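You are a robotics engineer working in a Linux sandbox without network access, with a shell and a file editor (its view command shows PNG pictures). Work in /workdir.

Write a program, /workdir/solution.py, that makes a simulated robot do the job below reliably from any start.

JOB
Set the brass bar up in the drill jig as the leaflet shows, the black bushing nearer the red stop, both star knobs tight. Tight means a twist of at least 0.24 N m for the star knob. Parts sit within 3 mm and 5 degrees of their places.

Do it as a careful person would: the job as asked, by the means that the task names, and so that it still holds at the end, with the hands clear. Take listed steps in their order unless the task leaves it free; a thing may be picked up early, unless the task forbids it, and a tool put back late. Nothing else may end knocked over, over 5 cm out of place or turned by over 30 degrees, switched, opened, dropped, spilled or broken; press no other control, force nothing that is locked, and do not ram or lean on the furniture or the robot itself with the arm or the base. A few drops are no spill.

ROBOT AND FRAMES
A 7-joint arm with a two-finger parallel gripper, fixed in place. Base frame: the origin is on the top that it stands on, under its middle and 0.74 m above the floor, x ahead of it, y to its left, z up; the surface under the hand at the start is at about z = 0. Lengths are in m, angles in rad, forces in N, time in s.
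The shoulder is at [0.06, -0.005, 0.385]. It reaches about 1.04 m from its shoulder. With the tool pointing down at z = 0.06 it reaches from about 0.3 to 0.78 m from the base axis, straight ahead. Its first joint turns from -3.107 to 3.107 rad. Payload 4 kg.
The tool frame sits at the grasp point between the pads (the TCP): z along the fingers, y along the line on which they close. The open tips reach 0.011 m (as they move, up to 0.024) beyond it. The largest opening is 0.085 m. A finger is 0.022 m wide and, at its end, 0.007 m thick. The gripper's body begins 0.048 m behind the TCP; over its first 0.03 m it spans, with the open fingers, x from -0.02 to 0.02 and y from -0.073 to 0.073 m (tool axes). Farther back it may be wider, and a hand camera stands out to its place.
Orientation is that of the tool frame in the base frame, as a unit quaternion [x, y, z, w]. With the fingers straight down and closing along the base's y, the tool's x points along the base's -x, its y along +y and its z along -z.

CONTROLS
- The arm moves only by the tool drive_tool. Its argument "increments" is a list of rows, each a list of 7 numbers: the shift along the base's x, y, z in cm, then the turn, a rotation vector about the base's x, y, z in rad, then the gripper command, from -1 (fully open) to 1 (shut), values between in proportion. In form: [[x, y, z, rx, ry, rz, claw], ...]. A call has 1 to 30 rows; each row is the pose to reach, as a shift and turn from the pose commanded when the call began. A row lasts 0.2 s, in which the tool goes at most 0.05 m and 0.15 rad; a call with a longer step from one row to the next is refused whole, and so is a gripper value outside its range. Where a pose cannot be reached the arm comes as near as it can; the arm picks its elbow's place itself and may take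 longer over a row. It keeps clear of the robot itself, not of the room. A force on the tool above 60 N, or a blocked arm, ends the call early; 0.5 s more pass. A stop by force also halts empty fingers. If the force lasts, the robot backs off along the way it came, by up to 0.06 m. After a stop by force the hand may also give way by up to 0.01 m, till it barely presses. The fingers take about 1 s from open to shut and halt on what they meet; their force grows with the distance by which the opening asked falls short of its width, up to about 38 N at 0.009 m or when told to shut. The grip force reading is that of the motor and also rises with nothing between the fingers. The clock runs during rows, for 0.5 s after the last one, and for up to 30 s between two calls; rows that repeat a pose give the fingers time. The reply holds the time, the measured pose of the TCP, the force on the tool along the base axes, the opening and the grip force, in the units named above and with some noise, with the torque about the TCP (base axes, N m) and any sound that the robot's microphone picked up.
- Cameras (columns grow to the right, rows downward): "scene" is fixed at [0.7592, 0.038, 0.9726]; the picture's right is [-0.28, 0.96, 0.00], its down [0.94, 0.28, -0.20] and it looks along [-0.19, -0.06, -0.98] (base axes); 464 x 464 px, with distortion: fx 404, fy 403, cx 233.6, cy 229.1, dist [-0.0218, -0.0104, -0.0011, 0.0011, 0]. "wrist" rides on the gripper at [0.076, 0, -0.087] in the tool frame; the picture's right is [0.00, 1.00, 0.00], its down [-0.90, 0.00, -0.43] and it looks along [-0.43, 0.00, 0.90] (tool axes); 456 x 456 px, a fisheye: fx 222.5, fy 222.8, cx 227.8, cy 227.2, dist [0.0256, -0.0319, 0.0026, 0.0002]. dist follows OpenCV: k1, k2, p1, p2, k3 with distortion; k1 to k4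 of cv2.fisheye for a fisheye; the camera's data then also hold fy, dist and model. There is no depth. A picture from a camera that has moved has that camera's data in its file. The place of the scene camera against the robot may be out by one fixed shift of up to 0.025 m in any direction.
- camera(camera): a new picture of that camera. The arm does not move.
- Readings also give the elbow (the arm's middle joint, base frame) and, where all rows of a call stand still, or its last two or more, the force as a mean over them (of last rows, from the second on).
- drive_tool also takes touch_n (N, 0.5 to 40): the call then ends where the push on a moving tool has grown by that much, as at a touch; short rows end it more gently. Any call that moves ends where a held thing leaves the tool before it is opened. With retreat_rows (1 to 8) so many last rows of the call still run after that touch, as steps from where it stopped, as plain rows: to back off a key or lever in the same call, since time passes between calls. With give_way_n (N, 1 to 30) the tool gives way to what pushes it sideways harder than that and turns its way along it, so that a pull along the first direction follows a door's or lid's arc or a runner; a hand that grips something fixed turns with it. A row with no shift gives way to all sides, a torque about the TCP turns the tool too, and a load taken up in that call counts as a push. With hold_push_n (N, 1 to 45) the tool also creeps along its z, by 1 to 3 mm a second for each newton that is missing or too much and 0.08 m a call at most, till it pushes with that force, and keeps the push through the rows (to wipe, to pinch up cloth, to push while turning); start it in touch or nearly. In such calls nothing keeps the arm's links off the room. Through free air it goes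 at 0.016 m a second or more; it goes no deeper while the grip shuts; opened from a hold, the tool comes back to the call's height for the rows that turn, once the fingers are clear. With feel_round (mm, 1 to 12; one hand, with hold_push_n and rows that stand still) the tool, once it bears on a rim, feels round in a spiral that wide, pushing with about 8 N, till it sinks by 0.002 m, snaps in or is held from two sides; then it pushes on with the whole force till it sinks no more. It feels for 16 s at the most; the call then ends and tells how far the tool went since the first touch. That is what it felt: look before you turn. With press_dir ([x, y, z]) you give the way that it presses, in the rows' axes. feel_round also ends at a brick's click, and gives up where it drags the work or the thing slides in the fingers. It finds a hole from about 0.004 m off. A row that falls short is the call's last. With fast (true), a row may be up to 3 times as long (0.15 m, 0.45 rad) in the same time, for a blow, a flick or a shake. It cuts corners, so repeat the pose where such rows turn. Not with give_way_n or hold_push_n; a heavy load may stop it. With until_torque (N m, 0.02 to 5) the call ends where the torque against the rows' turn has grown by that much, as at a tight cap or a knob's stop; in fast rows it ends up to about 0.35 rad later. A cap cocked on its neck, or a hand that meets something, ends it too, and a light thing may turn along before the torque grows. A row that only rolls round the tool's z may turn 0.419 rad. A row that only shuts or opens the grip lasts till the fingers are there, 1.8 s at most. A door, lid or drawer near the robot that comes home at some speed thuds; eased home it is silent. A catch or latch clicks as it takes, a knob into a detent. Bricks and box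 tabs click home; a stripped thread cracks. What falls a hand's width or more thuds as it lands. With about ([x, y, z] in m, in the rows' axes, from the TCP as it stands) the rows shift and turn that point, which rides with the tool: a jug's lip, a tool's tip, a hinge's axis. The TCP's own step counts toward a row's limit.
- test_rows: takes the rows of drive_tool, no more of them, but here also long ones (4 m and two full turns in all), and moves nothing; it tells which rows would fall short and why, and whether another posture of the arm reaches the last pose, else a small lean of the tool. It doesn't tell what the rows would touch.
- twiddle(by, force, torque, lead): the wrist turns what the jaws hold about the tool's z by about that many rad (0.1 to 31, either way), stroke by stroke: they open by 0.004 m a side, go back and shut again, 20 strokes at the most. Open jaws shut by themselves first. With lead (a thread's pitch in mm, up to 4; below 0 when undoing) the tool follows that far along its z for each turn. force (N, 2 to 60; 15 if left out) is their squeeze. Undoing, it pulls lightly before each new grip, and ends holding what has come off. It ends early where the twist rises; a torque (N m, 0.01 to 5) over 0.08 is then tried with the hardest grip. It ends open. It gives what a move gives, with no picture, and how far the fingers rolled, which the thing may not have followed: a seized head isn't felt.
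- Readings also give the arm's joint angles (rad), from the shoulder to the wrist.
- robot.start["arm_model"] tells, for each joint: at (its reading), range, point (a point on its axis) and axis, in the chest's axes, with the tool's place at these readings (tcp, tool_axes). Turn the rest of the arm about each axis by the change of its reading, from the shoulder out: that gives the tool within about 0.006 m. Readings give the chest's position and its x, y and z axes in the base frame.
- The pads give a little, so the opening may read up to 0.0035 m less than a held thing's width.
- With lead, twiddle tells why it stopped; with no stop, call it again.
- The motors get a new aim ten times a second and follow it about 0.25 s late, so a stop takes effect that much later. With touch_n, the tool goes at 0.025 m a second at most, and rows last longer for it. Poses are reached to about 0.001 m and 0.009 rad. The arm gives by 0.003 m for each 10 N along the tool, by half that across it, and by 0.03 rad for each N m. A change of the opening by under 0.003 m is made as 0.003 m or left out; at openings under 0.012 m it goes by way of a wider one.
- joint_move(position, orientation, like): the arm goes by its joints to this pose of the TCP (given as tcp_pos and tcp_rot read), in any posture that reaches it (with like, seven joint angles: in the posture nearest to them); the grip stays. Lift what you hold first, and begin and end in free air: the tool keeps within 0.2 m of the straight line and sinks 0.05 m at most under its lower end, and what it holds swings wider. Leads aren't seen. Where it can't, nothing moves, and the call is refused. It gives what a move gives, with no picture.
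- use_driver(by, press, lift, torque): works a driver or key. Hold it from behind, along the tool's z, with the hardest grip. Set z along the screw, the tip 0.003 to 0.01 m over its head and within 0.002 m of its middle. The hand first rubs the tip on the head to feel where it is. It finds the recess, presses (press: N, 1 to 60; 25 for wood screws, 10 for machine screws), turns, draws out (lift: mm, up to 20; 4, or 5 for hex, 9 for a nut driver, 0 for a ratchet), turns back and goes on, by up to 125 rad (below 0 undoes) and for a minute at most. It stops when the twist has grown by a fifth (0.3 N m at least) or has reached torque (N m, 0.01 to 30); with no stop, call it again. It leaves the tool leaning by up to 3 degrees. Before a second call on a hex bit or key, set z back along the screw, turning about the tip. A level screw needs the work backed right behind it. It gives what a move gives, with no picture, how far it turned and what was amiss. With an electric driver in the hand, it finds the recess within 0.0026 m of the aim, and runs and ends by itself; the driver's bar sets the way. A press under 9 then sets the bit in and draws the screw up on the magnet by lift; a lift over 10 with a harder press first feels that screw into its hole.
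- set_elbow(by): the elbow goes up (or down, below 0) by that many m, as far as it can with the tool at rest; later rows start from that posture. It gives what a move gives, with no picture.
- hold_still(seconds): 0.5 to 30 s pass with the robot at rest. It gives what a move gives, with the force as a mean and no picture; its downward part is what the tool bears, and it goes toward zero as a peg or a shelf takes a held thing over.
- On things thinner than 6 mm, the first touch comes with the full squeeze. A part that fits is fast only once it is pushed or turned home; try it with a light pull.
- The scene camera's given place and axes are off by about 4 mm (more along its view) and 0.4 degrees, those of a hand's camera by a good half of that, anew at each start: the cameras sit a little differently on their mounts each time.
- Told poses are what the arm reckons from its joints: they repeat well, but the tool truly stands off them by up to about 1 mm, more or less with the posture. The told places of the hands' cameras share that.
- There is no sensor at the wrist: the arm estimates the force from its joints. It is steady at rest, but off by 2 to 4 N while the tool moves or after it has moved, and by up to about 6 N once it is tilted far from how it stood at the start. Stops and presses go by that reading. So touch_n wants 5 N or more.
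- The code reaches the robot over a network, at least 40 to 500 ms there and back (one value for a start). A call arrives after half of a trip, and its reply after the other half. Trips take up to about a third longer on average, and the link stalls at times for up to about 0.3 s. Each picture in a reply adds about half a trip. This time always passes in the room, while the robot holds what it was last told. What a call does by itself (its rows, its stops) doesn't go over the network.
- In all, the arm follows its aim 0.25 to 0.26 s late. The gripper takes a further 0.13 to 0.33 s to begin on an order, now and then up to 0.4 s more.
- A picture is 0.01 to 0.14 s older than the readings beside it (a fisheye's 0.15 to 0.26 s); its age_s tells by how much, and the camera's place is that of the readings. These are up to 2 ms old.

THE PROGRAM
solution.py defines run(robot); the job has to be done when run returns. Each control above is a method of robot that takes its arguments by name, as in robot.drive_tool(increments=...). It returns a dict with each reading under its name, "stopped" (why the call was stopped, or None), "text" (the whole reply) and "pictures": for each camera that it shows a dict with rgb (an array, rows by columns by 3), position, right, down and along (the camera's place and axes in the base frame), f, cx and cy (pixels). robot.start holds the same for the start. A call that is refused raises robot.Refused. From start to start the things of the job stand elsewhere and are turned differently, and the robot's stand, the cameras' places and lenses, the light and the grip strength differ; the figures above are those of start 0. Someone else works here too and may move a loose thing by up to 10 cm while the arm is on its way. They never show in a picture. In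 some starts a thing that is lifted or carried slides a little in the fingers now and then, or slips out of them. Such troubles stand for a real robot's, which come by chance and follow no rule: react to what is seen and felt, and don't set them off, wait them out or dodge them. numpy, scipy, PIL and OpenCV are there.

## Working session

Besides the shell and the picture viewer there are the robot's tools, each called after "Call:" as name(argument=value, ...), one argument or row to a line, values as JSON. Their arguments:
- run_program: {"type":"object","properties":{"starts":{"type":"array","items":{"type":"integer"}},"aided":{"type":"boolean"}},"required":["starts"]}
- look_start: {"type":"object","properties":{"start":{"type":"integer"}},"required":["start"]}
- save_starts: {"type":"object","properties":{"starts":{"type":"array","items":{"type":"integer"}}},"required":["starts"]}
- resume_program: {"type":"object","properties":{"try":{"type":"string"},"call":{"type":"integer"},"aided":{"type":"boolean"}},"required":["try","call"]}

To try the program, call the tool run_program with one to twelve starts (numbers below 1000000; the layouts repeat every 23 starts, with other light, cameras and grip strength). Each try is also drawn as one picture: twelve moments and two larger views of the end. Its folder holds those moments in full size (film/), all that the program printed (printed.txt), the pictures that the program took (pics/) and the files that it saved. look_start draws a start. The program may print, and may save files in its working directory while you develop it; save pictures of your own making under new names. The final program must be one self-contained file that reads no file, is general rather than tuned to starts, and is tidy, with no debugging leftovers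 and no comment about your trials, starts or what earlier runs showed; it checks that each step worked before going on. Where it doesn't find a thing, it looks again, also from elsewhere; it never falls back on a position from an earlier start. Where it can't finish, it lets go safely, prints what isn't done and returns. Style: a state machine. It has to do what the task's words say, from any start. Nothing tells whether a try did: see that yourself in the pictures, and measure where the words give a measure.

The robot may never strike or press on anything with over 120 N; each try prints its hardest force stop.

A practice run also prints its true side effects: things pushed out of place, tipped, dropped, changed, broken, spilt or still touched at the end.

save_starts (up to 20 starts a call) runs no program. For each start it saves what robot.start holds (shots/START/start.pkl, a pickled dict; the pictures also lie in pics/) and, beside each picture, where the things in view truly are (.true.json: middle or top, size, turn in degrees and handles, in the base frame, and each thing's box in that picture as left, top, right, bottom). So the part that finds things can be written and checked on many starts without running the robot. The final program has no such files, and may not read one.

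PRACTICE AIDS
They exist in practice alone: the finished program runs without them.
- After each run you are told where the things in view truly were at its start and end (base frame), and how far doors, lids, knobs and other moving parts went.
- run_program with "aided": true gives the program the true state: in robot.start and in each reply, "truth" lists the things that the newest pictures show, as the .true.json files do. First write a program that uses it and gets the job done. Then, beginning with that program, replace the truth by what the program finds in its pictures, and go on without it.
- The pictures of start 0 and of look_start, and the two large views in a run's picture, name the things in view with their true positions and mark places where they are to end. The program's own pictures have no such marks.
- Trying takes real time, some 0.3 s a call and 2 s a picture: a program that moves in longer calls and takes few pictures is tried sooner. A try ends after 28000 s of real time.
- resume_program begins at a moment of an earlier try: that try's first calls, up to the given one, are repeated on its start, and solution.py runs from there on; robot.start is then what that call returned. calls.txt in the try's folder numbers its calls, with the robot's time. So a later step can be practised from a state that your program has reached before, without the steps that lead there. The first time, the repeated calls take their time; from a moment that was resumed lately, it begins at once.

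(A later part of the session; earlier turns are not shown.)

```bash
cd /workdir && cat src/50_plan.py
```

```text
# ---------------------------------------------------------------- planning views and grasps

APPROACH = 0.045        # length of the straight move down to a part
LEAST_GAP = 1 * MM
STEEPEST = 1.15         # rad that the hand may lean
PAD_HALF_WIDTH, PAD_LENGTH = 11, 24


def tool_tilt(tool):
    return np.arccos(np.clip(-tool[..., 2, 2], -1, 1))


def wrist_roll(tool):
    """The angle from the direction away from the arm's base to the camera's side of the hand."""
    x, y = (tool[..., :2, 3] - 0.3 * tool[..., :2, 2]).T
    closing_x, closing_y = tool[..., :2, 1].T
    return np.arctan2(closing_x * x + closing_y * y, closing_x * y - closing_y * x)


def vantages(target, distance, earlier, roll, firmly):
    """Tool poses that show the target from another side than the earlier eyes, the best first.
    They keep near the given roll of the wrist, the more so the larger `firmly` is."""
    leans = [np.zeros(3)] + [tilt * axis for tilt in (0.3, 0.6) for axis in circle(6)]
    sights = unit(np.array([(0, 0.1, 1), (0.45, -0.1, 1), (-0.45, -0.1, 1), (0, -0.45, 1)]))
    options = []
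    for side in circle(12):
        for lean in leans:
            tool = pose(target, turn(lean) @ hand_pose(target, -EZ, side)[:3, :3])
            camera = tool @ CAMERA_MOUNT
            effort = firmly * abs(wrist_roll(tool) - roll) + 0.4 * tool_tilt(tool)
            for back in -sights @ camera[:3, :3].T:
                cost = effort + 3 * (angle_between(back, EZ) - min(0.5, 0.1 / distance)) ** 2
                cost += sum(3 * max(0, 0.75 - angle_between(back, eye - target)) for eye in earlier)
                options += [(cost + 2 * (far - 1), tool, target + far * distance * back - camera[:3, 3])
                            for far in (1, 1.25, 1.55, 2)]
    options.sort(key=lambda option: option[0])
    return (shifted(tool, by) for _, tool, by in options)


@dataclass(eq=False)
class Grip:
    """A way to hold a part: the tool's pose in the part's frame."""
    tool: np.ndarray
    width: float
    cost: float = 0.0
    is_firm: bool = True    # a pinch with the very tips is only good for moving a part aside


def grips(kind):
    """The ways to pinch a kind of part, leaving out those that its symmetries give."""
    found = []
    for hold in kind.holds:
        frame = flat_pose(*np.array(hold.middle) * MM, hold.yaw)
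        across, along = (np.linspace(-half, half, 9) for half in hold.half_size)
        patch = np.stack(np.meshgrid(across, [0], along), axis=-1).reshape(-1, 3)
        reaches = [reach for reach in (9, 6.5, 4.5, 3.5, 2, 0.5, -1, -3) if reach <= hold.deepest]
        for pitch, aside, reach in product(range(-180, 180, 5), (0, -5, 5), reaches):
            rotation = turn(np.radians(pitch) * EY) @ np.diag([-1.0, 1.0, -1.0])
            x, _, z = (patch @ rotation).T
            share = np.mean((np.abs(x - aside) < PAD_HALF_WIDTH + 0.1)
                            & (z < reach) & (z > reach - PAD_LENGTH))
            is_firm = reach >= 3 or np.ptp(z) >= 3
            if share >= 0.4 or not is_firm and not aside:
                tcp = np.array([aside * MM, 0, reach * MM - fingertip(hold.width * MM)])
                cost = (hold.cost + 2 * (1 - share * is_firm) ** 2 + 0.06 * abs(aside)
                        + 0.02 * (hold.deepest - reach) + 0.02 * (pitch % 10))
                found.append(Grip(frame @ pose(rotation @ tcp, rotation), hold.width * MM, cost, is_firm))
    return found


@dataclass
class Landing:
    """The hand at a part that is taken or left, with the way there."""
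    tool: np.ndarray
    opening: float
    hover: np.ndarray
    cost: float
    joints: np.ndarray = None       # at the hover


@dataclass
class Goal:
    """Where a part may be left, how far straight down it goes there, and the hand's most tilt."""
    place: np.ndarray
    rise: float = 0.025
    steepest: float = STEEPEST
    seat: Seat = None


@dataclass
class Plan:
    grip: Grip
    taking: Landing
    leaving: Landing
    goal: Goal
    cost: float


class GraspPlanner:
    """Chooses one grip that works both where a part lies and where it is to go."""

    def __init__(self, kinematics, solids):
        self.kinematics, self.solids = kinematics, solids
        self.rooms = {}

    def room(self, opening):
        if opening not in self.rooms:
            self.rooms[opening] = Room(self.kinematics, self.solids, opening)
        return self.rooms[opening]

    def landing(self, tool, width, rise, ways):
        """A landing at this tool pose if the hand has room there and on one of the ways."""
        if self.room(width).gap(tool) < LEAST_GAP:
            return None
        found = []
        for spare, penalty in ((0.018, 0), (0.010, 0.15), (0.006, 0.4)):
            room = self.room(width + spare)
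            if room.gap(tool) < LEAST_GAP:
                continue
            for way in ways:
                gaps = [room.gap(shifted(tool, way * up)) for up in np.linspace(0.005, rise, 4)]
                hover = shifted(tool, way * rise)
                if min(gaps) >= LEAST_GAP and self.kinematics.in_reach(hover):
                    squeeze = 0.06 * max(0, 5 - min(gaps) / MM) ** 2 + 0.03 * max(0, 20 - gaps[-1] / MM)
                    found.append(Landing(tool, width + spare, hover, penalty + squeeze))
                    if squeeze == 0:
                        return min(found, key=lambda landing: landing.cost)
        return min(found, key=lambda landing: landing.cost, default=None)

    def is_reachable(self, landing):
        room = self.room(landing.opening)
        landing.joints = room.posture(landing.hover, LEAST_GAP)
        return (landing.joints is not None
                and room.posture(landing.tool, LEAST_GAP, landing.joints) is not None)

    def options(self, place, symmetries, grip, roll, steepest):
        """The tool poses of one grip on a part at that place, and a first guess at their cost."""
        tools = place @ symmetries @ grip.tool
        tools = tools[(tool_tilt(tools) < steepest) & (np.abs(tools[:, 2, 1]) < 0.52)
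                      & self.kinematics.in_reach(tools)]
        costs = 0.8 * tool_tilt(tools) ** 2 + 3 * tools[:, 2, 1] ** 2
        costs += 0.05 * np.abs(wrist_roll(tools) - roll)
        return tools[costs.argsort()], np.sort(costs)

    def best_landing(self, options, width, rise, ways):
        """The cheapest of these tool poses that the arm can reach, with its whole cost."""
        best = None
        for tool, cost in zip(*options):
            if best and cost >= best.cost - 0.05:
                break
            landing = self.landing(tool, width, rise, ways(tool))
            if landing and (not best or cost + landing.cost < best.cost) and self.is_reachable(landing):
                landing.cost += cost
                best = landing
        return best

    def leaving(self, kind, grip, goal, roll):
        """The best landing that leaves a held part at the goal."""
        options = self.options(goal.place, kind.symmetries, grip, roll, goal.steepest)
        return self.best_landing(options, grip.width, goal.rise, lambda tool: [EZ])

    def plan(self, part, goals, grips, roll, limit):
        """The cheapest plan under the limit that brings the part to one of the goals, or None."""
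        kind, ranked = part.kind, []
        for grip in grips:
            takes = self.options(part.place, kind.symmetries, grip, roll, STEEPEST)
            for goal in goals if len(takes[1]) else []:
                leaves = self.options(goal.place, kind.symmetries, grip, 0, goal.steepest)
                if len(leaves[1]):
                    ranked.append((grip.cost + takes[1][0] + leaves[1][0], grip, takes, goal))
        best, takings = None, {}
        for least, grip, takes, goal in sorted(ranked, key=lambda entry: entry[0]):
            if least >= limit:
                break
            if grip not in takings:
                takings[grip] = self.best_landing(takes, grip.width, APPROACH,
                                                  lambda tool: [-tool[:3, 2], EZ])
            taking = takings[grip]
            leaving = taking and self.leaving(kind, grip, goal, 0)
            cost = grip.cost + taking.cost + leaving.cost if leaving else np.inf
            if cost < limit:
                best, limit = Plan(grip, taking, leaving, goal, cost), cost - 0.2
        return best


GRIPS = {kind: grips(kind) for kind in {seat.kind for seat in SEATS}}
```

```bash
cd /workdir && cat src/60_job.py; cat dev_aided.py
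```

```text
# ---------------------------------------------------------------- the job

HOVER_GAP = 0.008       # between a held part and what it is to go onto, for the last look
TOUCH = 8.0             # N
TWIST = 0.4             # N m
THREAD_PITCH = 1.25     # mm


robot_keys = ('truth', 'text', 'pictures', 'tcp_pos', 'tcp_rot', 'elbow', 'chest axes', 'chest position', 'joint angles', 'stopped')
class Job:
    """The state machine. Each state is a method that returns the next state, or None."""

    def __init__(self, robot):
        self.robot = robot
        self.arm = Arm(robot)
        self.correction = np.eye(4)
        self.camera_shift = (apply(self.arm.pose, CAMERA_MOUNT[:3, 3])
                             - robot.start["pictures"]["wrist"]["position"])
        self.jig = None
        self.furniture = NO_SOLIDS
        self.parts = []
        self.seat = self.part = None
        self.held = None        # the held part's pose in the tool frame
        self.views = []

    # ------------------------------------------------------------ moving and looking

    def surroundings(self, without=None, margin=0.0):
        solids = (JIG.body + KIT_BOARD.body).at(self.jig) + self.furniture.grown(4 * margin)
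        for part in self.parts:
            if part is not without:
                solids += part.body.grown(0 if part.seat else margin)
        return solids

    def obstacles(self, without=None):
        return BENCH + self.surroundings(without, 2 * MM)

    def room(self):
        if self.held is None:
            return Room(self.arm.kinematics, self.obstacles(), self.arm.opening)
        return Room(self.arm.kinematics, self.obstacles(self.part), self.arm.opening,
                    apply(self.held, self.part.kind.skin))

    def travel(self, joints, tool, room=None):
        """Goes to a posture through free air; False if there is no way."""
        way = (room or self.room()).route(self.arm.joints, joints)
        for posture in way or []:
            self.arm.swing(posture, tool if posture is joints else None)
            if self.arm.stopped:
                raise Trouble(f"a move was stopped: {self.arm.stopped}")
        return way is not None

    def look(self):
        self.arm.rest()
        picture = self.robot.camera(camera="wrist")["pictures"]["wrist"]
        picture = {**picture, "position": picture["position"] + self.camera_shift}
        return View(picture, self.correction, hand_solids(self.arm.opening).at(self.arm.pose))

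    def look_at(self, target, distance, earlier=(), without=None, roll=None):
        """A view of the target from a new side."""
        room, screens = self.room(), self.surroundings(without) + STAND
        around = target + 0.012 * np.vstack([circle(4), EZ])
        around = around[screens.distance(around) > 0]
        wish = (wrist_roll(self.arm.pose), 0.15) if roll is None else (roll, 1.0)
        for tool in vantages(target, distance, [view.eye for view in earlier], *wish):
            if not self.arm.kinematics.in_reach(tool):
                continue
            if screens.hide(around, apply(tool, CAMERA_MOUNT[:3, 3])).sum() > 1:
                continue
            joints = room.posture(tool, 0.022)
            if joints is not None and self.travel(joints, tool, room):
                return self.look()
        raise Trouble("found no place to look from")

    # ------------------------------------------------------------ states

    def calibrate_camera(self):
        views, middle = [], apply(self.jig, (0, 0, BASE_TOP * MM))
        side = -1 if wrist_roll(self.arm.pose) < 0 else 1
        for distance, roll in ((0.24, 0.7), (0.18, 2.3), (0.15, 1.3), (0.15, -0.7), (0.18, -2.3)):
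            views.append(self.look_at(middle + 0.02 * EZ, distance, views[-2:], roll=side * roll))
        self.correction, self.jig = calibrate(JIG, self.jig, views)
        log("calibration", fmt(self.correction), fmt(self.jig))
        return self.choose

    def choose(self):
        empty = [seat for seat in SEATS if not any(part.seat is seat for part in self.parts)]
        if not empty:
            return None
        self.seat = empty[0]
        loose = [part for part in self.parts if part.kind is self.seat.kind and not part.seat]
        self.part = min(loose, key=lambda part: np.linalg.norm(part.middle[:2] - self.arm.pose[:2, 3]))
        log("==", self.seat.name)
        return self.inspect

    def inspect(self):
        part = self.part
        self.arm.set_opening(FULL_OPENING)
        self.views = []
        for _ in range(2):
            self.views.append(self.look_at(part.middle, 0.15 + part.kind.radius / 2, self.views, part))
        part.place, score = self.identify(part)
        part.place = part.kind.squared_up(part.place)
        log("inspect", fmt(part.place), round(score, 2))
        return self.plan

    def plan(self):
        part, seat = self.part, self.seat
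        planner = GraspPlanner(self.arm.kinematics, self.obstacles(part))
        roll = wrist_roll(self.arm.pose)
        steepest = 0.02 if part.kind is KNOB else 0.65
        best, cost = planner.plan(part, [self.jig @ seat.place], seat.depth + HOVER_GAP, roll, steepest)
        self.direct = best is not None
        if best is None:
            goals = [self.jig @ flat_pose(.2, .03, .006, 0) @ y @ part.kind.rests[0]
                     for y in spins(1 if part.kind.is_round else 6)]
            best, cost = planner.plan(part, goals, 0.02, roll, 1.15)
        if best is None:
            raise Trouble(f"found no way to take the {part.kind.name}")
        self.taking, self.leaving, self.grip = best
        log("plan", round(cost, 2), "direct", self.direct, "open", self.taking.opening, "grip", fmt(inverse(self.grip.tool)))
        return self.pick

    def pick(self):
        part, taking, arm = self.part, self.taking, self.arm
        grasp = inverse(part.place) @ taking.tool
        arm.set_opening(taking.opening)
        if not self.travel(taking.joints, taking.hover):
            raise Trouble(f"found no way to the {part.kind.name}")
        view = self.look()
        others = self.surroundings(part)
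        place, score = fit(part.kind.shape, part.place, [view], others, firmness([0.003, 0.003, 0.0001, 0.001, 0.001, 0.02]))
        log("hover", difference(place, part.place) * 1000, round(score, 2))
        part.place = part.kind.nearest_twin(place, part.place)
        arm.move(part.place @ grasp, touch_n=TOUCH)
        log("at grasp", difference(arm.pose, part.place @ grasp) * 1000, arm.stopped, arm.force)
        before = self.look().told @ inverse(CAMERA_MOUNT)
        arm.set_opening(0)
        log("closed", arm.opening, arm.reply["grip_force"], arm.force, difference(arm.pose, before) * 1000)
        self.held = self.taken = inverse(before) @ part.place
        arm.move(shifted(arm.aim, 0.015 * EZ), stride=0.005)
        log("lift", arm.opening, arm.force, arm.stopped)
        arm.move(shifted(arm.aim, (taking.hover - taking.tool)[:3, 3] * 0.7))
        self.check_held(self.look())
        return self.align if self.direct else self.set_down

    def check_held(self, view):
        kind, tool = self.part.kind, view.told @ inverse(CAMERA_MOUNT)
        prior = firmness([0.0002, 0.001, 0.0002, 0.004, 0.003, 0.004], tool[:3, :3])
        place, score = fit(kind.shape, tool @ self.held, [view], NO_SOLIDS, prior, anchor=tool @ self.taken)
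        held = kind.nearest_twin(inverse(tool) @ place, self.held)
        free, fs = fit(kind.shape, place, [view], NO_SOLIDS, firmness([0.003, 0.003, 0.003, 0.01, 0.1, 0.01], tool[:3, :3]), WIDE_FIT)
        log("held", difference(held, self.taken) * 1000, round(score, 2), "free", difference(inverse(tool) @ free, self.taken) * 1000, round(fs, 2), self.arm.opening)
        view.note = (kind.name, tool @ held)
        self.held = held

    def align(self):
        arm, kind, seat = self.arm, self.part.kind, self.seat
        goal = kind.nearest_twin(self.jig @ seat.place, self.leaving.tool @ self.held)
        hover = shifted(goal, (seat.depth + HOVER_GAP) * EZ) @ inverse(self.held)
        high = shifted(hover, 0.025 * EZ)
        joints = arm.kinematics.solve(high, self.leaving.joints)
        if joints is None or not self.travel(joints, high):
            raise Trouble("found no way to the jig")
        arm.move(hover, touch_n=TOUCH)
        for _ in range(3):
            view = self.look()
            self.check_held(view)
            tool = view.told @ inverse(CAMERA_MOUNT)
            screens = kind.shape.body.at(tool @ self.held)
            for part in self.parts:
                if part.seat:
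                    screens += part.body
            jig, score = fit(JIG, self.jig, [view], screens, firmness([0.003] * 3 + [0.002, 0.002, 0.004]))
            goal = kind.nearest_twin(jig @ seat.place, tool @ self.held)
            step = difference(shifted(goal, (seat.depth + HOVER_GAP) * EZ) @ inverse(self.held), tool)
            log("jig", difference(jig, self.jig) * 1000, round(score, 2), "step", step * 1000, "tool", difference(tool, arm.pose)[:3] * 1000)
            target = nudged(arm.pose, step)
            self.seated_tool = shifted(target, -(seat.depth + HOVER_GAP) * EZ)
            if np.linalg.norm(step[:2]) < 1.5 * MM and np.linalg.norm(step[3:]) < 0.02:
                break
            arm.move(target)
        return self.insert

    def insert(self):
        arm, seat = self.arm, self.seat
        arm.move(shifted(self.seated_tool, (seat.depth + 0.004) * EZ))
        arm.move(shifted(self.seated_tool, -0.003 * EZ), stride=0.0015, touch_n=TOUCH)
        log("down", difference(arm.pose, self.seated_tool) * 1000, arm.force, str(arm.stopped)[:70])
        self.look()
        if arm.pose[2, 3] - self.seated_tool[2, 3] > 0.0015 and seat.kind is not KNOB:
            arm.drive(np.zeros((3, 6)), hold_push_n=15, feel_round=3, press_dir=[0, 0, -1])
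            log("feel", difference(arm.pose, self.seated_tool) * 1000, arm.force, str(arm.stopped)[:70])
        return self.tighten if seat.kind is KNOB else self.release

    def tighten(self):
        arm = self.arm
        for _ in range(4):
            arm.read(self.robot.twiddle(by=20, force=20, torque=TWIST, lead=THREAD_PITCH))
            log("twiddle", difference(arm.pose, self.seated_tool) * 1000, arm.opening, arm.reply["ft_torque"], arm.reply["text"].split("chest axes")[-1][45:], {k: v for k, v in arm.reply.items() if k not in robot_keys})
            arm.claw = 1 - 2 * arm.opening / FULL_OPENING
            self.look()
            if arm.stopped:
                break
        return self.release

    def release(self):
        arm, part = self.arm, self.part
        arm.set_opening(self.leaving.opening)
        self.held = None
        arm.move(shifted(arm.aim, 0.045 * EZ), stride=0.008)
        view = self.look()
        goal = self.jig @ self.seat.place
        place, score = fit(part.kind.shape, goal, [view], self.surroundings(part), LEVEL)
        log("seated", difference(part.kind.nearest_twin(place, goal), goal) * 1000, round(score, 2))
        part.place, part.seat = goal, self.seat
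        return self.choose

    def set_down(self):
        arm, part = self.arm, self.part
        high = shifted(self.leaving.tool, 0.035 * EZ)
        joints = arm.kinematics.solve(high, self.leaving.joints)
        if joints is None or not self.travel(joints, high):
            raise Trouble("found no way to a free spot")
        arm.move(shifted(self.leaving.tool, -0.004 * EZ), stride=0.003, touch_n=6)
        log("set down", difference(arm.pose, self.leaving.tool) * 1000, arm.force, arm.stopped)
        part.place = arm.pose @ self.held
        arm.set_opening(self.leaving.opening)
        self.held = None
        arm.move(shifted(arm.aim, 0.045 * EZ), stride=0.008)
        return self.inspect


import pickle, time, traceback
np.set_printoptions(precision=1, suppress=True, linewidth=200)
def fmt(p): return '%s %s'%(np.round(p[:3,3]*1000,1),np.round(np.degrees(turn_vector(p[:3,:3])),1))
KINDS={s.kind.name:s.kind for s in SEATS}
REC=dict(views=[],calls=[],lines=[]); CLOCK=[0]
def log(*a):
    line='%d|%.0f '%(len(REC['calls']),CLOCK[0])+' '.join(str(x) for x in a); REC['lines'].append(line)
class Proxy:
    def __init__(s,r): s.r=r; s.start=r.start; s.Refused=r.Refused; s.truth={}; s.note(r.start)
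    def note(s,r):
        CLOCK[0]=r.get('time',CLOCK[0])
        if r.get('truth') is not None:
            s.last=r['truth']
            for t in r['truth']:
                if 'centre' in t: s.truth[(t['name'],tuple(t['centre']))]=t
    def __getattr__(s,n):
        def f(**k):
            r=getattr(s.r,n)(**k); s.note(r); REC['calls'].append((n,k,{a:b for a,b in r.items() if a!='pictures'})); return r
        return f
def place_of(t,J):
    k=KINDS[t['name']]; c=np.array(t['centre']); R=turn(np.radians(t['yaw'])*EZ)
    if t['tilt']>40: R=R@turn(np.radians(t['tilt'])*EX)
    elif t['tilt']>1:
        x,y,_=apply(inverse(J),c)/MM; d=np.abs([x-BOARD[0],x-BOARD[1],y-BOARD[2],y-BOARD[3]]); out=J[:3,:3]@[-EX,EX,-EY,EY][d.argmin()]
        if k is BAR: out=R[:,0]*np.sign(R[:,0]@out)
        R=turn(np.radians(t['tilt'])*np.cross(EZ,out))@R
    if k is BAR: R=R@turn(np.pi/2*EY)
    return pose(c-R@k.middle,R)
class Aided(Job):
    def begin(self):
        T=list(self.robot.truth.values()); d={t['name']:t for t in T}; pin=d['stop pin']
        J=self.jig=flat_pose(*pin['centre'][:2],0,np.radians(pin['yaw']))@pose((-.395,-.083,0))
        self.parts=[Part(KINDS[t['name']],place_of(t,J)) for t in T if t['name'] in KINDS]
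        self.furn()
        for x,y in((0,.05),(.38,.03)): self.look_at(apply(J,(x,y,0)),0.42)
        return self.calibrate_camera
    def furn(self):
        J=self.jig; t={t['name']:t for t in self.robot.truth.values()}.get('drill jig leaflet')
        self.furniture=TUB.body.at(J@pose((.635,.063,0)))+(LEAFLET.body.at(flat_pose(*t['centre'][:2],0,np.radians(t['yaw']))) if t else Shape().box(-200,500,200,500,0,270,False).body.at(J))
    def look(self):
        v=super().look(); v.state=self.state; v.call=len(REC['calls']); v.tool=self.arm.pose; v.opening=self.arm.opening; v.truth=self.robot.last
        v.jig=self.jig; v.held=self.held; v.part=self.part and (self.part.kind.name,self.part.place); v.seated=[(p.kind.name,p.place) for p in self.parts if p.seat]
        REC['views'].append(v); self.furn(); return v
    def identify(self,part):
        part.place=part.place
        T=[t for t in self.robot.last if t['name']==part.kind.name]; t=min(T,key=lambda t:np.linalg.norm(t['centre']-part.middle)); log(t)
        P=place_of(t,self.jig); starts=[P]
        if t['tilt']>40: starts=[shifted(y@pose(P[:3,3]-t['centre'],P[:3,:3])@z,t['centre']) for y in spins(12) for z in (np.eye(4),flat_pose(0,0,0,np.pi/6))]
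        p,s=max((fit(part.kind.shape,P,self.views,self.surroundings(part),spreads=WIDE_FIT) for P in starts),key=lambda r:r[1])
        log('free fit',apply(p,part.kind.middle)*1000,fmt(p))
        if t['tilt']==0:
            R=part.kind.nearest_twin(p,P)[:3,:3]; up=R.T@EZ; i=np.abs(up).argmax()
            if part.kind is BAR: up=unit(up*(1,1,0))
            else: up=np.eye(3)[i]*np.sign(up[i])
            R=turn(np.cross(R@up,EZ))@R; p=pose(apply(p,part.kind.middle)-R@part.kind.middle,R)
            p,s=fit(part.kind.shape,p,self.views,self.surroundings(part),firmness([.02,.02,.02,.0005,.0005,.5]))
        return p,s
def run(robot):
    job=Aided(Proxy(robot)); state=job.begin
    try:
        while state: job.state=state.__name__; state=state()
    except Exception: log(traceback.format_exc())
    for v in REC['views']:
        v.__dict__.pop('edge_maps',None); v.image=np.clip(v.image+0.5,0,255).astype(np.uint8); v.hand=v.hand.solids
    REC['views']=[v.__dict__ for v in REC['views']]; REC['start']={k:v for k,v in robot.start.items() if k!='pictures'}
    pickle.dump(REC,open('data.pkl','wb')); open('log.txt','w').write('\n'.join(REC['lines'])+'\n'); print(REC['lines'][-1][-300:])
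```

```bash
cd /workdir && cat dev_collect.py; echo ------; cat dv.py; echo ------; cat u5.py; echo -----; cat u8.py
```

```text
import pickle, time, traceback
np.set_printoptions(precision=1, suppress=True, linewidth=200)
def fmt(p): return '%s %s'%(np.round(p[:3,3]*1000,1),np.round(np.degrees(turn_vector(p[:3,:3])),1))
KINDS={s.kind.name:s.kind for s in SEATS}
REC=dict(views=[],calls=[],lines=[]); CLOCK=[0]
def log(*a):
    line='%d|%.0f '%(len(REC['calls']),CLOCK[0])+' '.join(str(x) for x in a); REC['lines'].append(line)
class Proxy:
    def __init__(s,r): s.r=r; s.start=r.start; s.Refused=r.Refused; s.truth={}; s.note(r.start)
    def note(s,r):
        CLOCK[0]=r.get('time',CLOCK[0])
        if r.get('truth') is not None:
            s.last=r['truth']
            for t in r['truth']:
                if 'centre' in t: s.truth[(t['name'],tuple(t['centre']))]=t
    def __getattr__(s,n):
        def f(**k):
            r=getattr(s.r,n)(**k); s.note(r); REC['calls'].append((n,k,{a:b for a,b in r.items() if a!='pictures'})); return r
        return f
def place_of(t,J):
    k=KINDS[t['name']]; c=np.array(t['centre']); R=turn(np.radians(t['yaw'])*EZ)
    if t['tilt']>40: R=R@turn(np.radians(t['tilt'])*EX)
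    elif t['tilt']>1:
        x,y,_=apply(inverse(J),c)/MM; d=np.abs([x-BOARD[0],x-BOARD[1],y-BOARD[2],y-BOARD[3]]); out=J[:3,:3]@[-EX,EX,-EY,EY][d.argmin()]
        if k is BAR: out=R[:,0]*np.sign(R[:,0]@out)
        R=turn(np.radians(t['tilt'])*np.cross(EZ,out))@R
    if k is BAR: R=R@turn(np.pi/2*EY)
    return pose(c-R@k.middle,R)
class Aided(Job):
    def begin(self):
        T=list(self.robot.truth.values()); d={t['name']:t for t in T}; pin=d['stop pin']
        J=self.jig=flat_pose(*pin['centre'][:2],0,np.radians(pin['yaw']))@pose((-.395,-.083,0))
        self.parts=[Part(KINDS[t['name']],place_of(t,J)) for t in T if t['name'] in KINDS]
        self.furn()
        for x,y in((0,.05),(.38,.03)): self.look_at(apply(J,(x,y,0)),0.42)
        return self.calibrate_camera
    def furn(self):
        J=self.jig; t={t['name']:t for t in self.robot.truth.values()}.get('drill jig leaflet')
        self.furniture=TUB.body.at(J@pose((.635,.063,0)))+(LEAFLET.body.at(flat_pose(*t['centre'][:2],0,np.radians(t['yaw']))) if t else Shape().box(-200,500,200,500,0,270,False).body.at(J))
    def look(self):
        v=super().look(); v.state=self.state; v.call=len(REC['calls']); v.tool=self.arm.pose; v.opening=self.arm.opening; v.truth=self.robot.last
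        v.jig=self.jig; v.held=self.held; v.part=self.part and (self.part.kind.name,self.part.place); v.seated=[(p.kind.name,p.place) for p in self.parts if p.seat]
        REC['views'].append(v); self.furn(); return v
    def identify(self,part):
        part.place=part.place
        T=[t for t in self.robot.last if t['name']==part.kind.name]; t=min(T,key=lambda t:np.linalg.norm(t['centre']-part.middle)); log(t)
        P=place_of(t,self.jig); starts=[P]
        if t['tilt']>40: starts=[shifted(y@pose(P[:3,3]-t['centre'],P[:3,:3])@z,t['centre']) for y in spins(12) for z in (np.eye(4),flat_pose(0,0,0,np.pi/6))]
        p,s=max((fit(part.kind.shape,P,self.views,self.surroundings(part),spreads=WIDE_FIT) for P in starts),key=lambda r:r[1])
        log('free fit',apply(p,part.kind.middle)*1000,fmt(p))
        if t['tilt']==0:
            R=part.kind.nearest_twin(p,P)[:3,:3]; up=R.T@EZ; i=np.abs(up).argmax()
            if part.kind is BAR: up=unit(up*(1,1,0))
            else: up=np.eye(3)[i]*np.sign(up[i])
            R=turn(np.cross(R@up,EZ))@R; p=pose(apply(p,part.kind.middle)-R@part.kind.middle,R)
            p,s=fit(part.kind.shape,p,self.views,self.surroundings(part),firmness([.02,.02,.02,.0005,.0005,.5]))
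        return p,s
def run(robot):
    job=Aided(Proxy(robot)); state=job.begin
    try:
        while state: job.state=state.__name__; state=state()
    except Exception: log(traceback.format_exc())
    for v in REC['views']:
        v.__dict__.pop('edge_maps',None); v.image=np.clip(v.image+0.5,0,255).astype(np.uint8); v.hand=v.hand.solids
    REC['views']=[v.__dict__ for v in REC['views']]; REC['start']={k:v for k,v in robot.start.items() if k!='pictures'}
    pickle.dump(REC,open('data.pkl','wb')); open('log.txt','w').write('\n'.join(REC['lines'])+'\n'); print(REC['lines'][-1][-300:])

class Collect(Aided):
    def begin(self):
        arm=self.arm; self.state='overview'; T=list(self.robot.truth.values()); pin={t['name']:t for t in T}['stop pin']
        J=self.jig=flat_pose(*pin['centre'][:2],0,np.radians(pin['yaw']))@pose((-.395,-.083,0)); self.J0=J
        self.parts=[Part(KINDS[t['name']],place_of(t,J)) for t in T if t['name'] in KINDS]
        self.look()
        arm.move(shifted(arm.aim,(0.36-arm.pose[2,3])*EZ))
        room=Room(arm.kinematics,Solids([np.array([[0,0,1,0.28]])]),FULL_OPENING); side=np.sign(arm.pose[1,3])
        for az in(0.85*side,0,-0.85*side):
            out=turn(az*EZ)@EX; tool=hand_pose(0.42*out+0.36*EZ,0.3*out-EZ,out)
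            self.travel(room.posture(tool,0.02),tool,room); self.look()
        self.state='high'
        for x,y in((.45,.05),(0.1,.12)): self.look_at(apply(J,(x,y,0)),0.42)
        self.state='calibrate_camera'; self.calibrate_camera()
        self.state='survey'
        for x,y in((-.17,.09),(-.17,-.07),(.14,-.12),(.38,-.12),(.4,.06),(.14,.15)):
            c=apply(self.jig,(x,y,0.01))
            try: self.look_at(c,0.27)
            except Trouble as e: log('survey',x,y,e)
        left=list(self.parts); REC['parts']=[]
        while left:
            self.part=p=min(left,key=lambda p:np.linalg.norm(p.middle-arm.pose[:3,3])); left.remove(p); self.state='inspect'; n=len(REC['views'])
            T=[t for t in self.robot.last if t['name']==p.kind.name]
            try: self.inspect(); REC['parts'].append((p.kind.name,p.place,n))
            except Exception as e: log('inspect',p.kind.name,repr(e))
        REC['correction']=self.correction; REC['jig']=self.jig; REC['J0']=J; REC['truth']=list(self.robot.truth.values())
Aided=Collect
------
import time,glob,pickle,sys,os,json
for f in sorted(glob.glob('/workdir/src/[0-9]*.py')): exec(compile(open(f).read(),f,'exec'))
np.set_printoptions(precision=2,suppress=True,linewidth=170)
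def mkview(e,corr=np.eye(4)): return View(e['pic'],corr,hand_solids(e.get('opening',0.085)).at(e['tool']))
def draw(v,items,zoom=True,size=400,half=None,label='',gamma=0.65):
    pts=[v.project(v.outline(s,p,o)[0]) for s,p,o in items]; allp=np.vstack(pts) if pts else np.zeros((0,2))
    if zoom and len(allp):
        lo,hi=allp.min(0),allp.max(0); m=(lo+hi)/2; h=half or (hi-lo).max()/2+8
    else: m=np.array([228,228.]); h=228
    k=size/2/h; M=np.array([[k,0,size/2-k*m[0]],[0,k,size/2-k*m[1]]])
    im=cv2.warpAffine(np.clip(v.image[:,:,::-1],0,255).astype(np.float32),M,(size,size),flags=cv2.INTER_CUBIC); im=(255*(np.clip(im,0,255)/255.)**gamma).astype(np.uint8)
    cols=[(0,255,0),(255,0,255),(0,255,255),(255,255,0),(0,0,255)]
    for i,p in enumerate(pts):
        for u in p@M[:,:2].T+M[:,2]:
            x,y=int(round(u[0])),int(round(u[1]))
            if 0<=x<size-1 and 0<=y<size-1: im[y:y+2,x:x+2]=cols[i%5]
    cv2.putText(im,label,(3,14),0,0.45,(0,255,255),1); return im
def sheet(ims,cols,out):
    ims=list(ims)
    while len(ims)%cols: ims.append(ims[0]*0)
    cv2.imwrite(out,np.vstack([np.hstack(ims[i:i+cols]) for i in range(0,len(ims),cols)]))
def fmt(p): return '%s %s'%(np.round(p[:3,3]*1000,1),np.round(np.degrees(turn_vector(p[:3,:3])),1))
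KINDS={s.kind.name:s.kind for s in SEATS}
def loadrun(path):
    d=pickle.load(open(path+'/data.pkl','rb')); V=[]
    for e in d['views']:
        v=View.__new__(View); v.__dict__.update(e); v.image=v.image.astype(np.float32); v.hand=Solids(v.hand); V.append(v)
    d['views']=V; return d
------
from dv import *
RUNS=(93,94,96,97,98,103,106,108,110,112,113,114)
def known_of(d,S):
    f=f'runs/013_start{S}/furn.pkl'
    if not os.path.exists(f):
        p=d['jig']; H=[v for v in d['views'] if v.state in('overview','high')]; oth=JIG.body.at(p)+STAND
        L,ls=find_standing(LEAFLET,p,(-0.05,0.35,0.27,0.39),H,oth); T,ts=find_standing(TUB,p,(0.58,0.70,-0.02,0.14),H,oth+LEAFLET.body.at(L))
        pickle.dump((L,T,mat_hue(p,H,oth)),open(f,'wb'))
    L,T,mat=pickle.load(open(f,'rb'))
    return (JIG.body+KIT_BOARD.body).at(d['jig']),LEAFLET.body.at(L)+TUB.body.at(T),mat
if __name__=='__main__':
  for S in map(int,sys.argv[1:]):
    d=loadrun(f'runs/013_start{S}'); J=d['jig']; floor,furn,mat=known_of(d,S); V=[v for v in d['views'] if v.state=='survey']
    F=Finder(V,mat,floor,floor+(furn+STAND).grown(0.006)); F.tried=[]; t=time.time(); P=F.find_all(J,(-.35,.55,-.3,.3)); out=[]; used=set()
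    for n,p,_ in d['parts']:
        k=KINDS[n]
        if k is PIN: continue
        c=[q for q in F.tried if np.linalg.norm(q.middle-apply(p,k.middle))<0.02]; q=max(c,key=lambda q:q.merit) if c else None; used|=set(c)
        e=q and np.array(k.offset(q.place,p))*(1000,57)
        out.append(n[:4]+(' MISS' if not q else ' WRONG(%s %.2f)'%(q.kind.name[:4],q.merit) if q.kind is not k else ' %.2f'%q.merit+('(%.0f,%.0f)'%tuple(e) if e[0]>3 or e[1]>8 else '')))
    print(S,'%.0fs'%(time.time()-t),' '.join(out),'| false',len(F.tried)-len(used),['%s %.2f %s'%(q.kind.name[:4],q.merit,(apply(inverse(J),q.middle)*1000).round()) for q in F.tried if q not in used and q.merit>0.13],flush=True)
-----
from u5 import *
def chain(K,W,J,p,s,floor):
    out=''; G=GraspPlanner(K,W); k=p.kind; p=Part(k,p.place)
    for _ in range(4):
        b=G.plan(p,[Goal(J@s.place,s.depth+0.008,0.2 if k is KNOB else 0.65)],[g for g in GRIPS[k] if g.is_firm],0,4); tag='D'
        if not b:
            for i,rest in enumerate(k.rests):
                tag='S%d'%i; b=G.plan(p,[Goal(J@flat_pose(.2,-.2,0,0)@y@rest) for y in spins(1 if k.is_round and rest[2,2]>.99 else 6)],GRIPS[k],0,7)
                if b: break
        if not b: return out+'NONE'
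        out+='%s:%.1f/%.0f/%.0f '%(tag,b.cost,np.degrees(tool_tilt(b.taking.tool)),np.degrees(tool_tilt(b.leaving.tool)))
        if tag=='D': return out
        p.place=k.squared_up(b.goal.place)
    return out+'LOOP'
if __name__=='__main__':
  for S in map(int,sys.argv[1:]):
    d=loadrun(f'runs/013_start{S}'); J=d['jig']; floor,furn,mat=known_of(d,S); F=BENCH+floor+furn.grown(0.002); K=Kinematics(d['start'])
    parts=[Part(KINDS[n],KINDS[n].squared_up(p)) for n,p,_ in d['parts']]; out=[]
    for s in SEATS:
        p=[p for p in parts if p.kind is s.kind and not p.seat][0]; W=F
        for o in parts:
            if o is not p: W=W+(o.body if o.seat else o.body.grown(0.002))
        t=time.time(); c=chain(K,W,J,p,s,floor)
        if 'S' in c or 'N' in c or time.time()-t>8 or float(c[2:5])>1: out.append('%s %s(%.0f)'%(s.kind.name[:3],c,time.time()-t))
        p.seat=s; p.place=J@s.place
    print(S,' | '.join(out),flush=True)
```

```bash
cd /workdir && ls runs; cat runs/010_start0/log.txt | cut -c1-260 | head -90; ls runs/010_start0
```

```text
002_start1
004_start10
005_start10
006_start0
007_start10
008_start4
008_start5
009_start0
010_start0
010_start3
011_start0
012_start0
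013_start103
013_start106
013_start108
013_start110
013_start112
013_start113
013_start114
013_start93
013_start94
013_start96
013_start97
013_start98
20|26 calibration [-0.3 -0.  -0.3] [-0.1 -0.2 -0.1] [440.9 -44.9  -1.1] [-0.3  0.3 45. ]
20|26 == vee block by the red stop
30|42 {'name': 'vee block', 'centre': [0.296, -0.045, 0.021], 'size': [0.024, 0.044, 0.03], 'yaw': -23.0, 'tilt': 0, 'foot_top_z': [0.006, 0.036]}
30|42 free fit [296.1 -46.   19.3] [296.  -46.4   4.3] [ -1.6   0.3 -23.5]
30|42 inspect [296.3 -45.7   4.1] [ -0.    0.  -23.4] 0.42
30|42 plan 0.33 direct True open 0.062 grip [ 3.3  0.  31.6] [  -0. -170.   -0.]
36|56 hover [-1.5  1.5  0.   0.   0.   1.7] 0.34
37|59 at grasp [-0.6  0.2 -0.2 -0.6  5.6 -5.7] None [-1.3 -0.4 -0.5]
40|62 closed 0.0441 37.3 [-1.7 -0.6 -0.3] [ 1.2 -0.3 -0.3  2.1 -5.4  9.3]
41|64 lift 0.0441 [-1.4 -0.1 -2.4] None
44|66 held [-0.3 -0.1 -0.2  0.2  0.5 -0.4] 0.29 free [-0.4 -0.2 -0.8  0.6 15.5  4.5] 0.44 0.0441
50|76 held [-0.4 -0.1 -0.3 -0.1  1.   0.6] 0.41 free [ -0.8  -0.1  -0.5   0.6 -13.9   5.3] 0.53 0.0441
50|76 jig [-1.3  0.3  0.9  2.  -0.5 -0.7] 0.45 step [-0.3  0.1  0.3  3.1 -1.9  3.4] tool [-0.9  0.1  0.5]
52|80 down [ 0.1 -0.4  7.  -3.1  1.9 -3.4] [-1.  -0.7 -1.5] stopped in row 7: the force on the tool changed by as much as was aske
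55|85 feel [-1.6 -1.1 -1.3  1.9  2.   4.4] [-1.7 -0.6  6.1] stopped in row 3: it sank and bears again, or is held from two sides; 
59|90 seated [-2.7 -0.9 -0.6 -0.2  0.2 -3.8] 0.52
59|90 == vee block by the pin
67|104 {'name': 'vee block', 'centre': [0.323, -0.179, 0.02], 'size': [0.024, 0.044, 0.03], 'yaw': 122.0, 'tilt': 12, 'foot_top_z': [0.0, 0.039]}
67|104 free fit [ 322.2 -179.5   19.2] [ 324.6 -177.3    4.6] [ -4.7 -14.7 121.6]
67|104 inspect [ 324.6 -177.3    4.6] [ -4.7 -14.7 121.6] 0.35
67|104 plan 0.33 direct True open 0.062 grip [ 0.   0.  31.9] [  0. 180.   0.]
71|110 hover [ 0.2  0.   0.  -0.   0.   2. ] 0.27
72|112 at grasp [-0.6  0.1  0.1  1.3  0.2  1. ] None [-0.3 -1.1 -0.5]
75|116 closed 0.0441 37.1 [-0.7 -1.1 -0.5] [ 1.   0.5 -0.3  0.5 -1.6  0.9]
76|117 lift 0.0441 [-1.2 -1.6 -2.9] None
79|120 held [-0.1 -1.2  0.   0.4  0.3 -0.9] 0.27 free [ -1.4  -1.4   1.6   6.7 -10.2  -3.8] 0.45 0.0441
85|132 held [ 0.1 -1.2  0.1  0.  -0.8 -0. ] 0.23 free [ -1.3  -1.4   1.3   4.3 -25.   -2.9] 0.36 0.0441
85|132 jig [-1.7  0.3  0.9  0.4 -0.  -0.9] 0.69 step [-0.8  0.3  0.8  1.8 -2.2  4.7] tool [-1.  -0.   0.5]
87|136 down [ 0.4  0.7  8.4 -1.8  2.2 -4.7] [ 1.  -0.1 -1.7] stopped in row 6: the force on the tool changed by as much as was aske
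90|155 feel [  1.7   0.6   0.3   7.9  -0.4 -30.6] [-0.6 -0.4  6.2] None
94|160 seated [ -0.4   0.6   0.    0.1   0.  -28.9] 0.53
94|160 == stop pin
104|175 {'name': 'stop pin', 'centre': [0.661, 0.294, 0.034], 'size': [0.01, 0.01, 0.056], 'yaw': 45.0, 'tilt': 0, 'foot_top_z': [0.006, 0.062]}
104|175 free fit [660.2 294.5  32.7] [660.3 294.9   4.7] [ 0.7 -0.5 45. ]
104|175 inspect [660.2 294.3   4.5] [ 0. -0. 45.] 0.32
104|175 plan 0.24 direct True open 0.027999999999999997 grip [ 0.   0.  65.7] [  0. 180.   0.]
110|186 hover [-0.1 -0.1  0.   0.   0.   0. ] 0.25
111|188 at grasp [-0.  -0.4  0.1  3.8  1.  -3.5] None [ 0.1  0.2 -0.1]
114|192 closed 0.0101 38.1 [ 0.1  0.2 -0.1] [ 1.  -0.2 -0.4  0.4 -1.4  1.6]
115|193 lift 0.0101 [-0.1 -0.2 -1.1] None
118|196 held [-0.1 -0.7 -0.1  0.2  1.  -0. ] 0.31 free [-0.9 -0.8 -0.1  2.3 -6.8  0. ] 0.39 0.0101
123|204 held [-0.1 -0.5 -0.1 -0.8  1.1 -0. ] 0.25 free [-0.6 -0.7 -0.4  1.2 -5.5  0. ] 0.29 0.0101
123|204 jig [-0.7  1.   0.4  1.1 -1.2  1.3] 0.51 step [-0.   0.4  0.3  5.2 -5.8  0. ] tool [-0.9  0.2  0.3]
125|209 down [ 0.4 -0.3 -0.6 -1.1 -0.2 -2.6] [-2.7  0.3  4.3] None
131|216 seated [ 0.2  0.7  0.8  0.  -0.2  0. ] 0.3
131|216 == brass bar
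138|229 {'name': 'brass bar', 'centre': [0.402, 0.206, 0.01], 'size': [0.12, 0.02, 0.02], 'yaw': -159.0, 'tilt': 0, 'foot_top_z': [0.0, 0.02]}
138|229 free fit [400.9 206.    9.1] [456.8 227.6  10.1] [ 116.8   21.7 -114.9]
138|229 inspect [456.8 227.8   9.4] [ 16.7 -88.9  16.7] 0.44
138|229 plan 0.93 direct True open 0.038 grip [59.1  0.  11.6] [  0. -80.   0.]
142|242 hover [-0.1  0.5 -0.   0.  -0.1 -0.9] 0.34
143|245 at grasp [-0.3 -0.2  0.2  2.3 -0.7  0.5] None [ 0.  -0.2 -0.6]
146|248 closed 0.0195 38.0 [ 0.1 -0.6 -0.4] [ 0.9 -0.2 -0.2  0.9 -3.5  0.2]
147|250 lift 0.0195 [-0.1 -0.2 -4.6] None
150|252 held [-0.  -0.7  0.1  0.2  2.   1.4] 0.41 free [-0.4 -0.7  0.4  0.3  9.9  1.9] 0.52 0.0195
155|260 held [-0.  -0.8  0.1  0.   2.   0. ] 0.4 free [-0.4 -0.9  0.3 -0.1  9.4 -0.7] 0.48 0.0195
155|260 jig [-1.2  0.6  0.9  0.6 -0.2  0.2] 0.5 step [-0.5  0.6  0.5  2.6 -2.6  1.4] tool [-0.8  0.1  0.6]
157|267 down [-0.4 -0.3  0.4 -1.  -1.3 -2. ] [-0.6 -0.7 -2. ] stopped in row 22: the force on the tool changed by as much as was ask
163|273 seated [-1.3  1.7  0.  -0.1  0.  -9.2] 0.43
163|273 == bushing plate
171|284 {'name': 'bushing plate', 'centre': [0.575, 0.041, 0.011], 'size': [0.058, 0.104, 0.01], 'yaw': 61.0, 'tilt': 0, 'foot_top_z': [0.006, 0.016]}
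171|284 free fit [573.8  40.3   9.9] [573.8  40.3   4.9] [ 0.4 -0.5 61.3]
171|284 inspect [573.8  40.3   4.8] [ 0.  -0.  61.3] 0.68
171|284 plan 0.29 direct True open 0.076 grip [ 0.   0.  20.9] [ 127.3 -127.3   -0. ]
177|296 hover [ 1.  -0.9 -0.   0.1  0.2 -2.6] 0.61
178|298 at grasp [ 0.1  0.  -0.3  2.3  1.3  4.2] None [-0.6 -0.2  0.2]
181|302 closed 0.0581 37.5 [-0.6 -0.2  0.2] [ 0.  -0.1  0.1  1.7 -2.5 -1.8]
182|303 lift 0.0581 [-0.9 -0.4 -2.4] None
185|306 held [-0.1 -0.8  0.2  0.8  2.8 -0.1] 0.56 free [-0.3 -0.8  0.7  3.7  0.6 -0.6] 0.63 0.0581
190|312 held [-0.1 -0.8  0.3  0.6  2.2  0.1] 0.56 free [-0.3 -0.8  0.8  3.6 -0.2 -0.4] 0.65 0.0581
190|312 jig [-0.7 -0.8  0.4  1.   0.2 -0.4] 0.49 step [-0.1 -0.4  0.3  0.3 -4.5  4. ] tool [-0.6 -0.3  0.3]
192|318 down [ 0.2  0.2  0.2 -0.3  4.5 -4. ] [-0.5 -0.2  1. ] stopped in row 19: the force on the tool changed by as much as was ask
198|324 seated [-0.8 -1.  -0.2 -0.  -0.1 -2.7] 0.61
198|324 == black bushing
205|338 {'name': 'black drill bushing', 'centre': [0.759, 0.028, 0.011], 'size': [0.02, 0.02, 0.022], 'yaw': 159.0, 'tilt': 0, 'foot_top_z': [0.0, 0.022]}
205|338 free fit [757.8  27.    9.6] [757.1  27.2  -1.7] [  5.3  -1.1 158.9]
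205|338 inspect [758.   26.9  -1.8] [  0.  -0. 159.] 0.37
205|338 plan 0.28 direct True open 0.038 grip [ 0.   0.  35.6] [  0. 180.   0.]
209|343 hover [-0.3  0.4  0.  -0.   0.   0. ] 0.51
210|346 at grasp [ 0.1 -0.2  0.2  2.8  0.2  0.5] None [-0.1  0.2 -0.2]
213|349 closed 0.0195 38.0 [-0.   0.2 -0.1] [ 0.7  0.3 -0.2  4.1 -0.7  2.1]
214|351 lift 0.0195 [ 0.  -0.5 -2.5] None
217|353 held [-0.  -0.9 -0.  -0.3 -0.1  0. ] 0.33 free [ -0.8  -1.1   0.4  -1.6 -33.5  -0. ] 0.42 0.0195
222|363 held [-0.  -1.   0.  -0.5 -0.   0. ] 0.3 free [ -0.8  -1.1   0.8  -1.2 -11.3  -0. ] 0.34 0.0195
222|363 jig [-0.8 -0.6  0.6  0.2  1.1 -0.6] 0.45 step [-0.5  0.   0.4  2.3  2.4 -0. ] tool [-0.4 -0.1  0.3]
224|367 down [ 0.1  0.1 -0.2 -2.3 -2.4  0. ] [-0.2  0.1  0.6] stopped in row 13: the force on the tool changed by as much as was ask
230|374 seated [-0.9 -0.8  0.2 -0.1 -0.2  0. ] 0.5
230|374 == gold bushing
237|389 {'name': 'gold drill bushing', 'centre': [0.72, 0.296, 0.011], 'size': [0.02, 0.02, 0.022], 'yaw': -47.0, 'tilt': 0, 'foot_top_z': [0.0, 0.022]}
237|389 free fit [718.8 296.4   8.9] [718.4 296.9  -2.3] [  1.5   3.4 -47. ]
calls.txt
data.pkl
film
film.png
log.txt
pics
printed.txt
solution.py
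```

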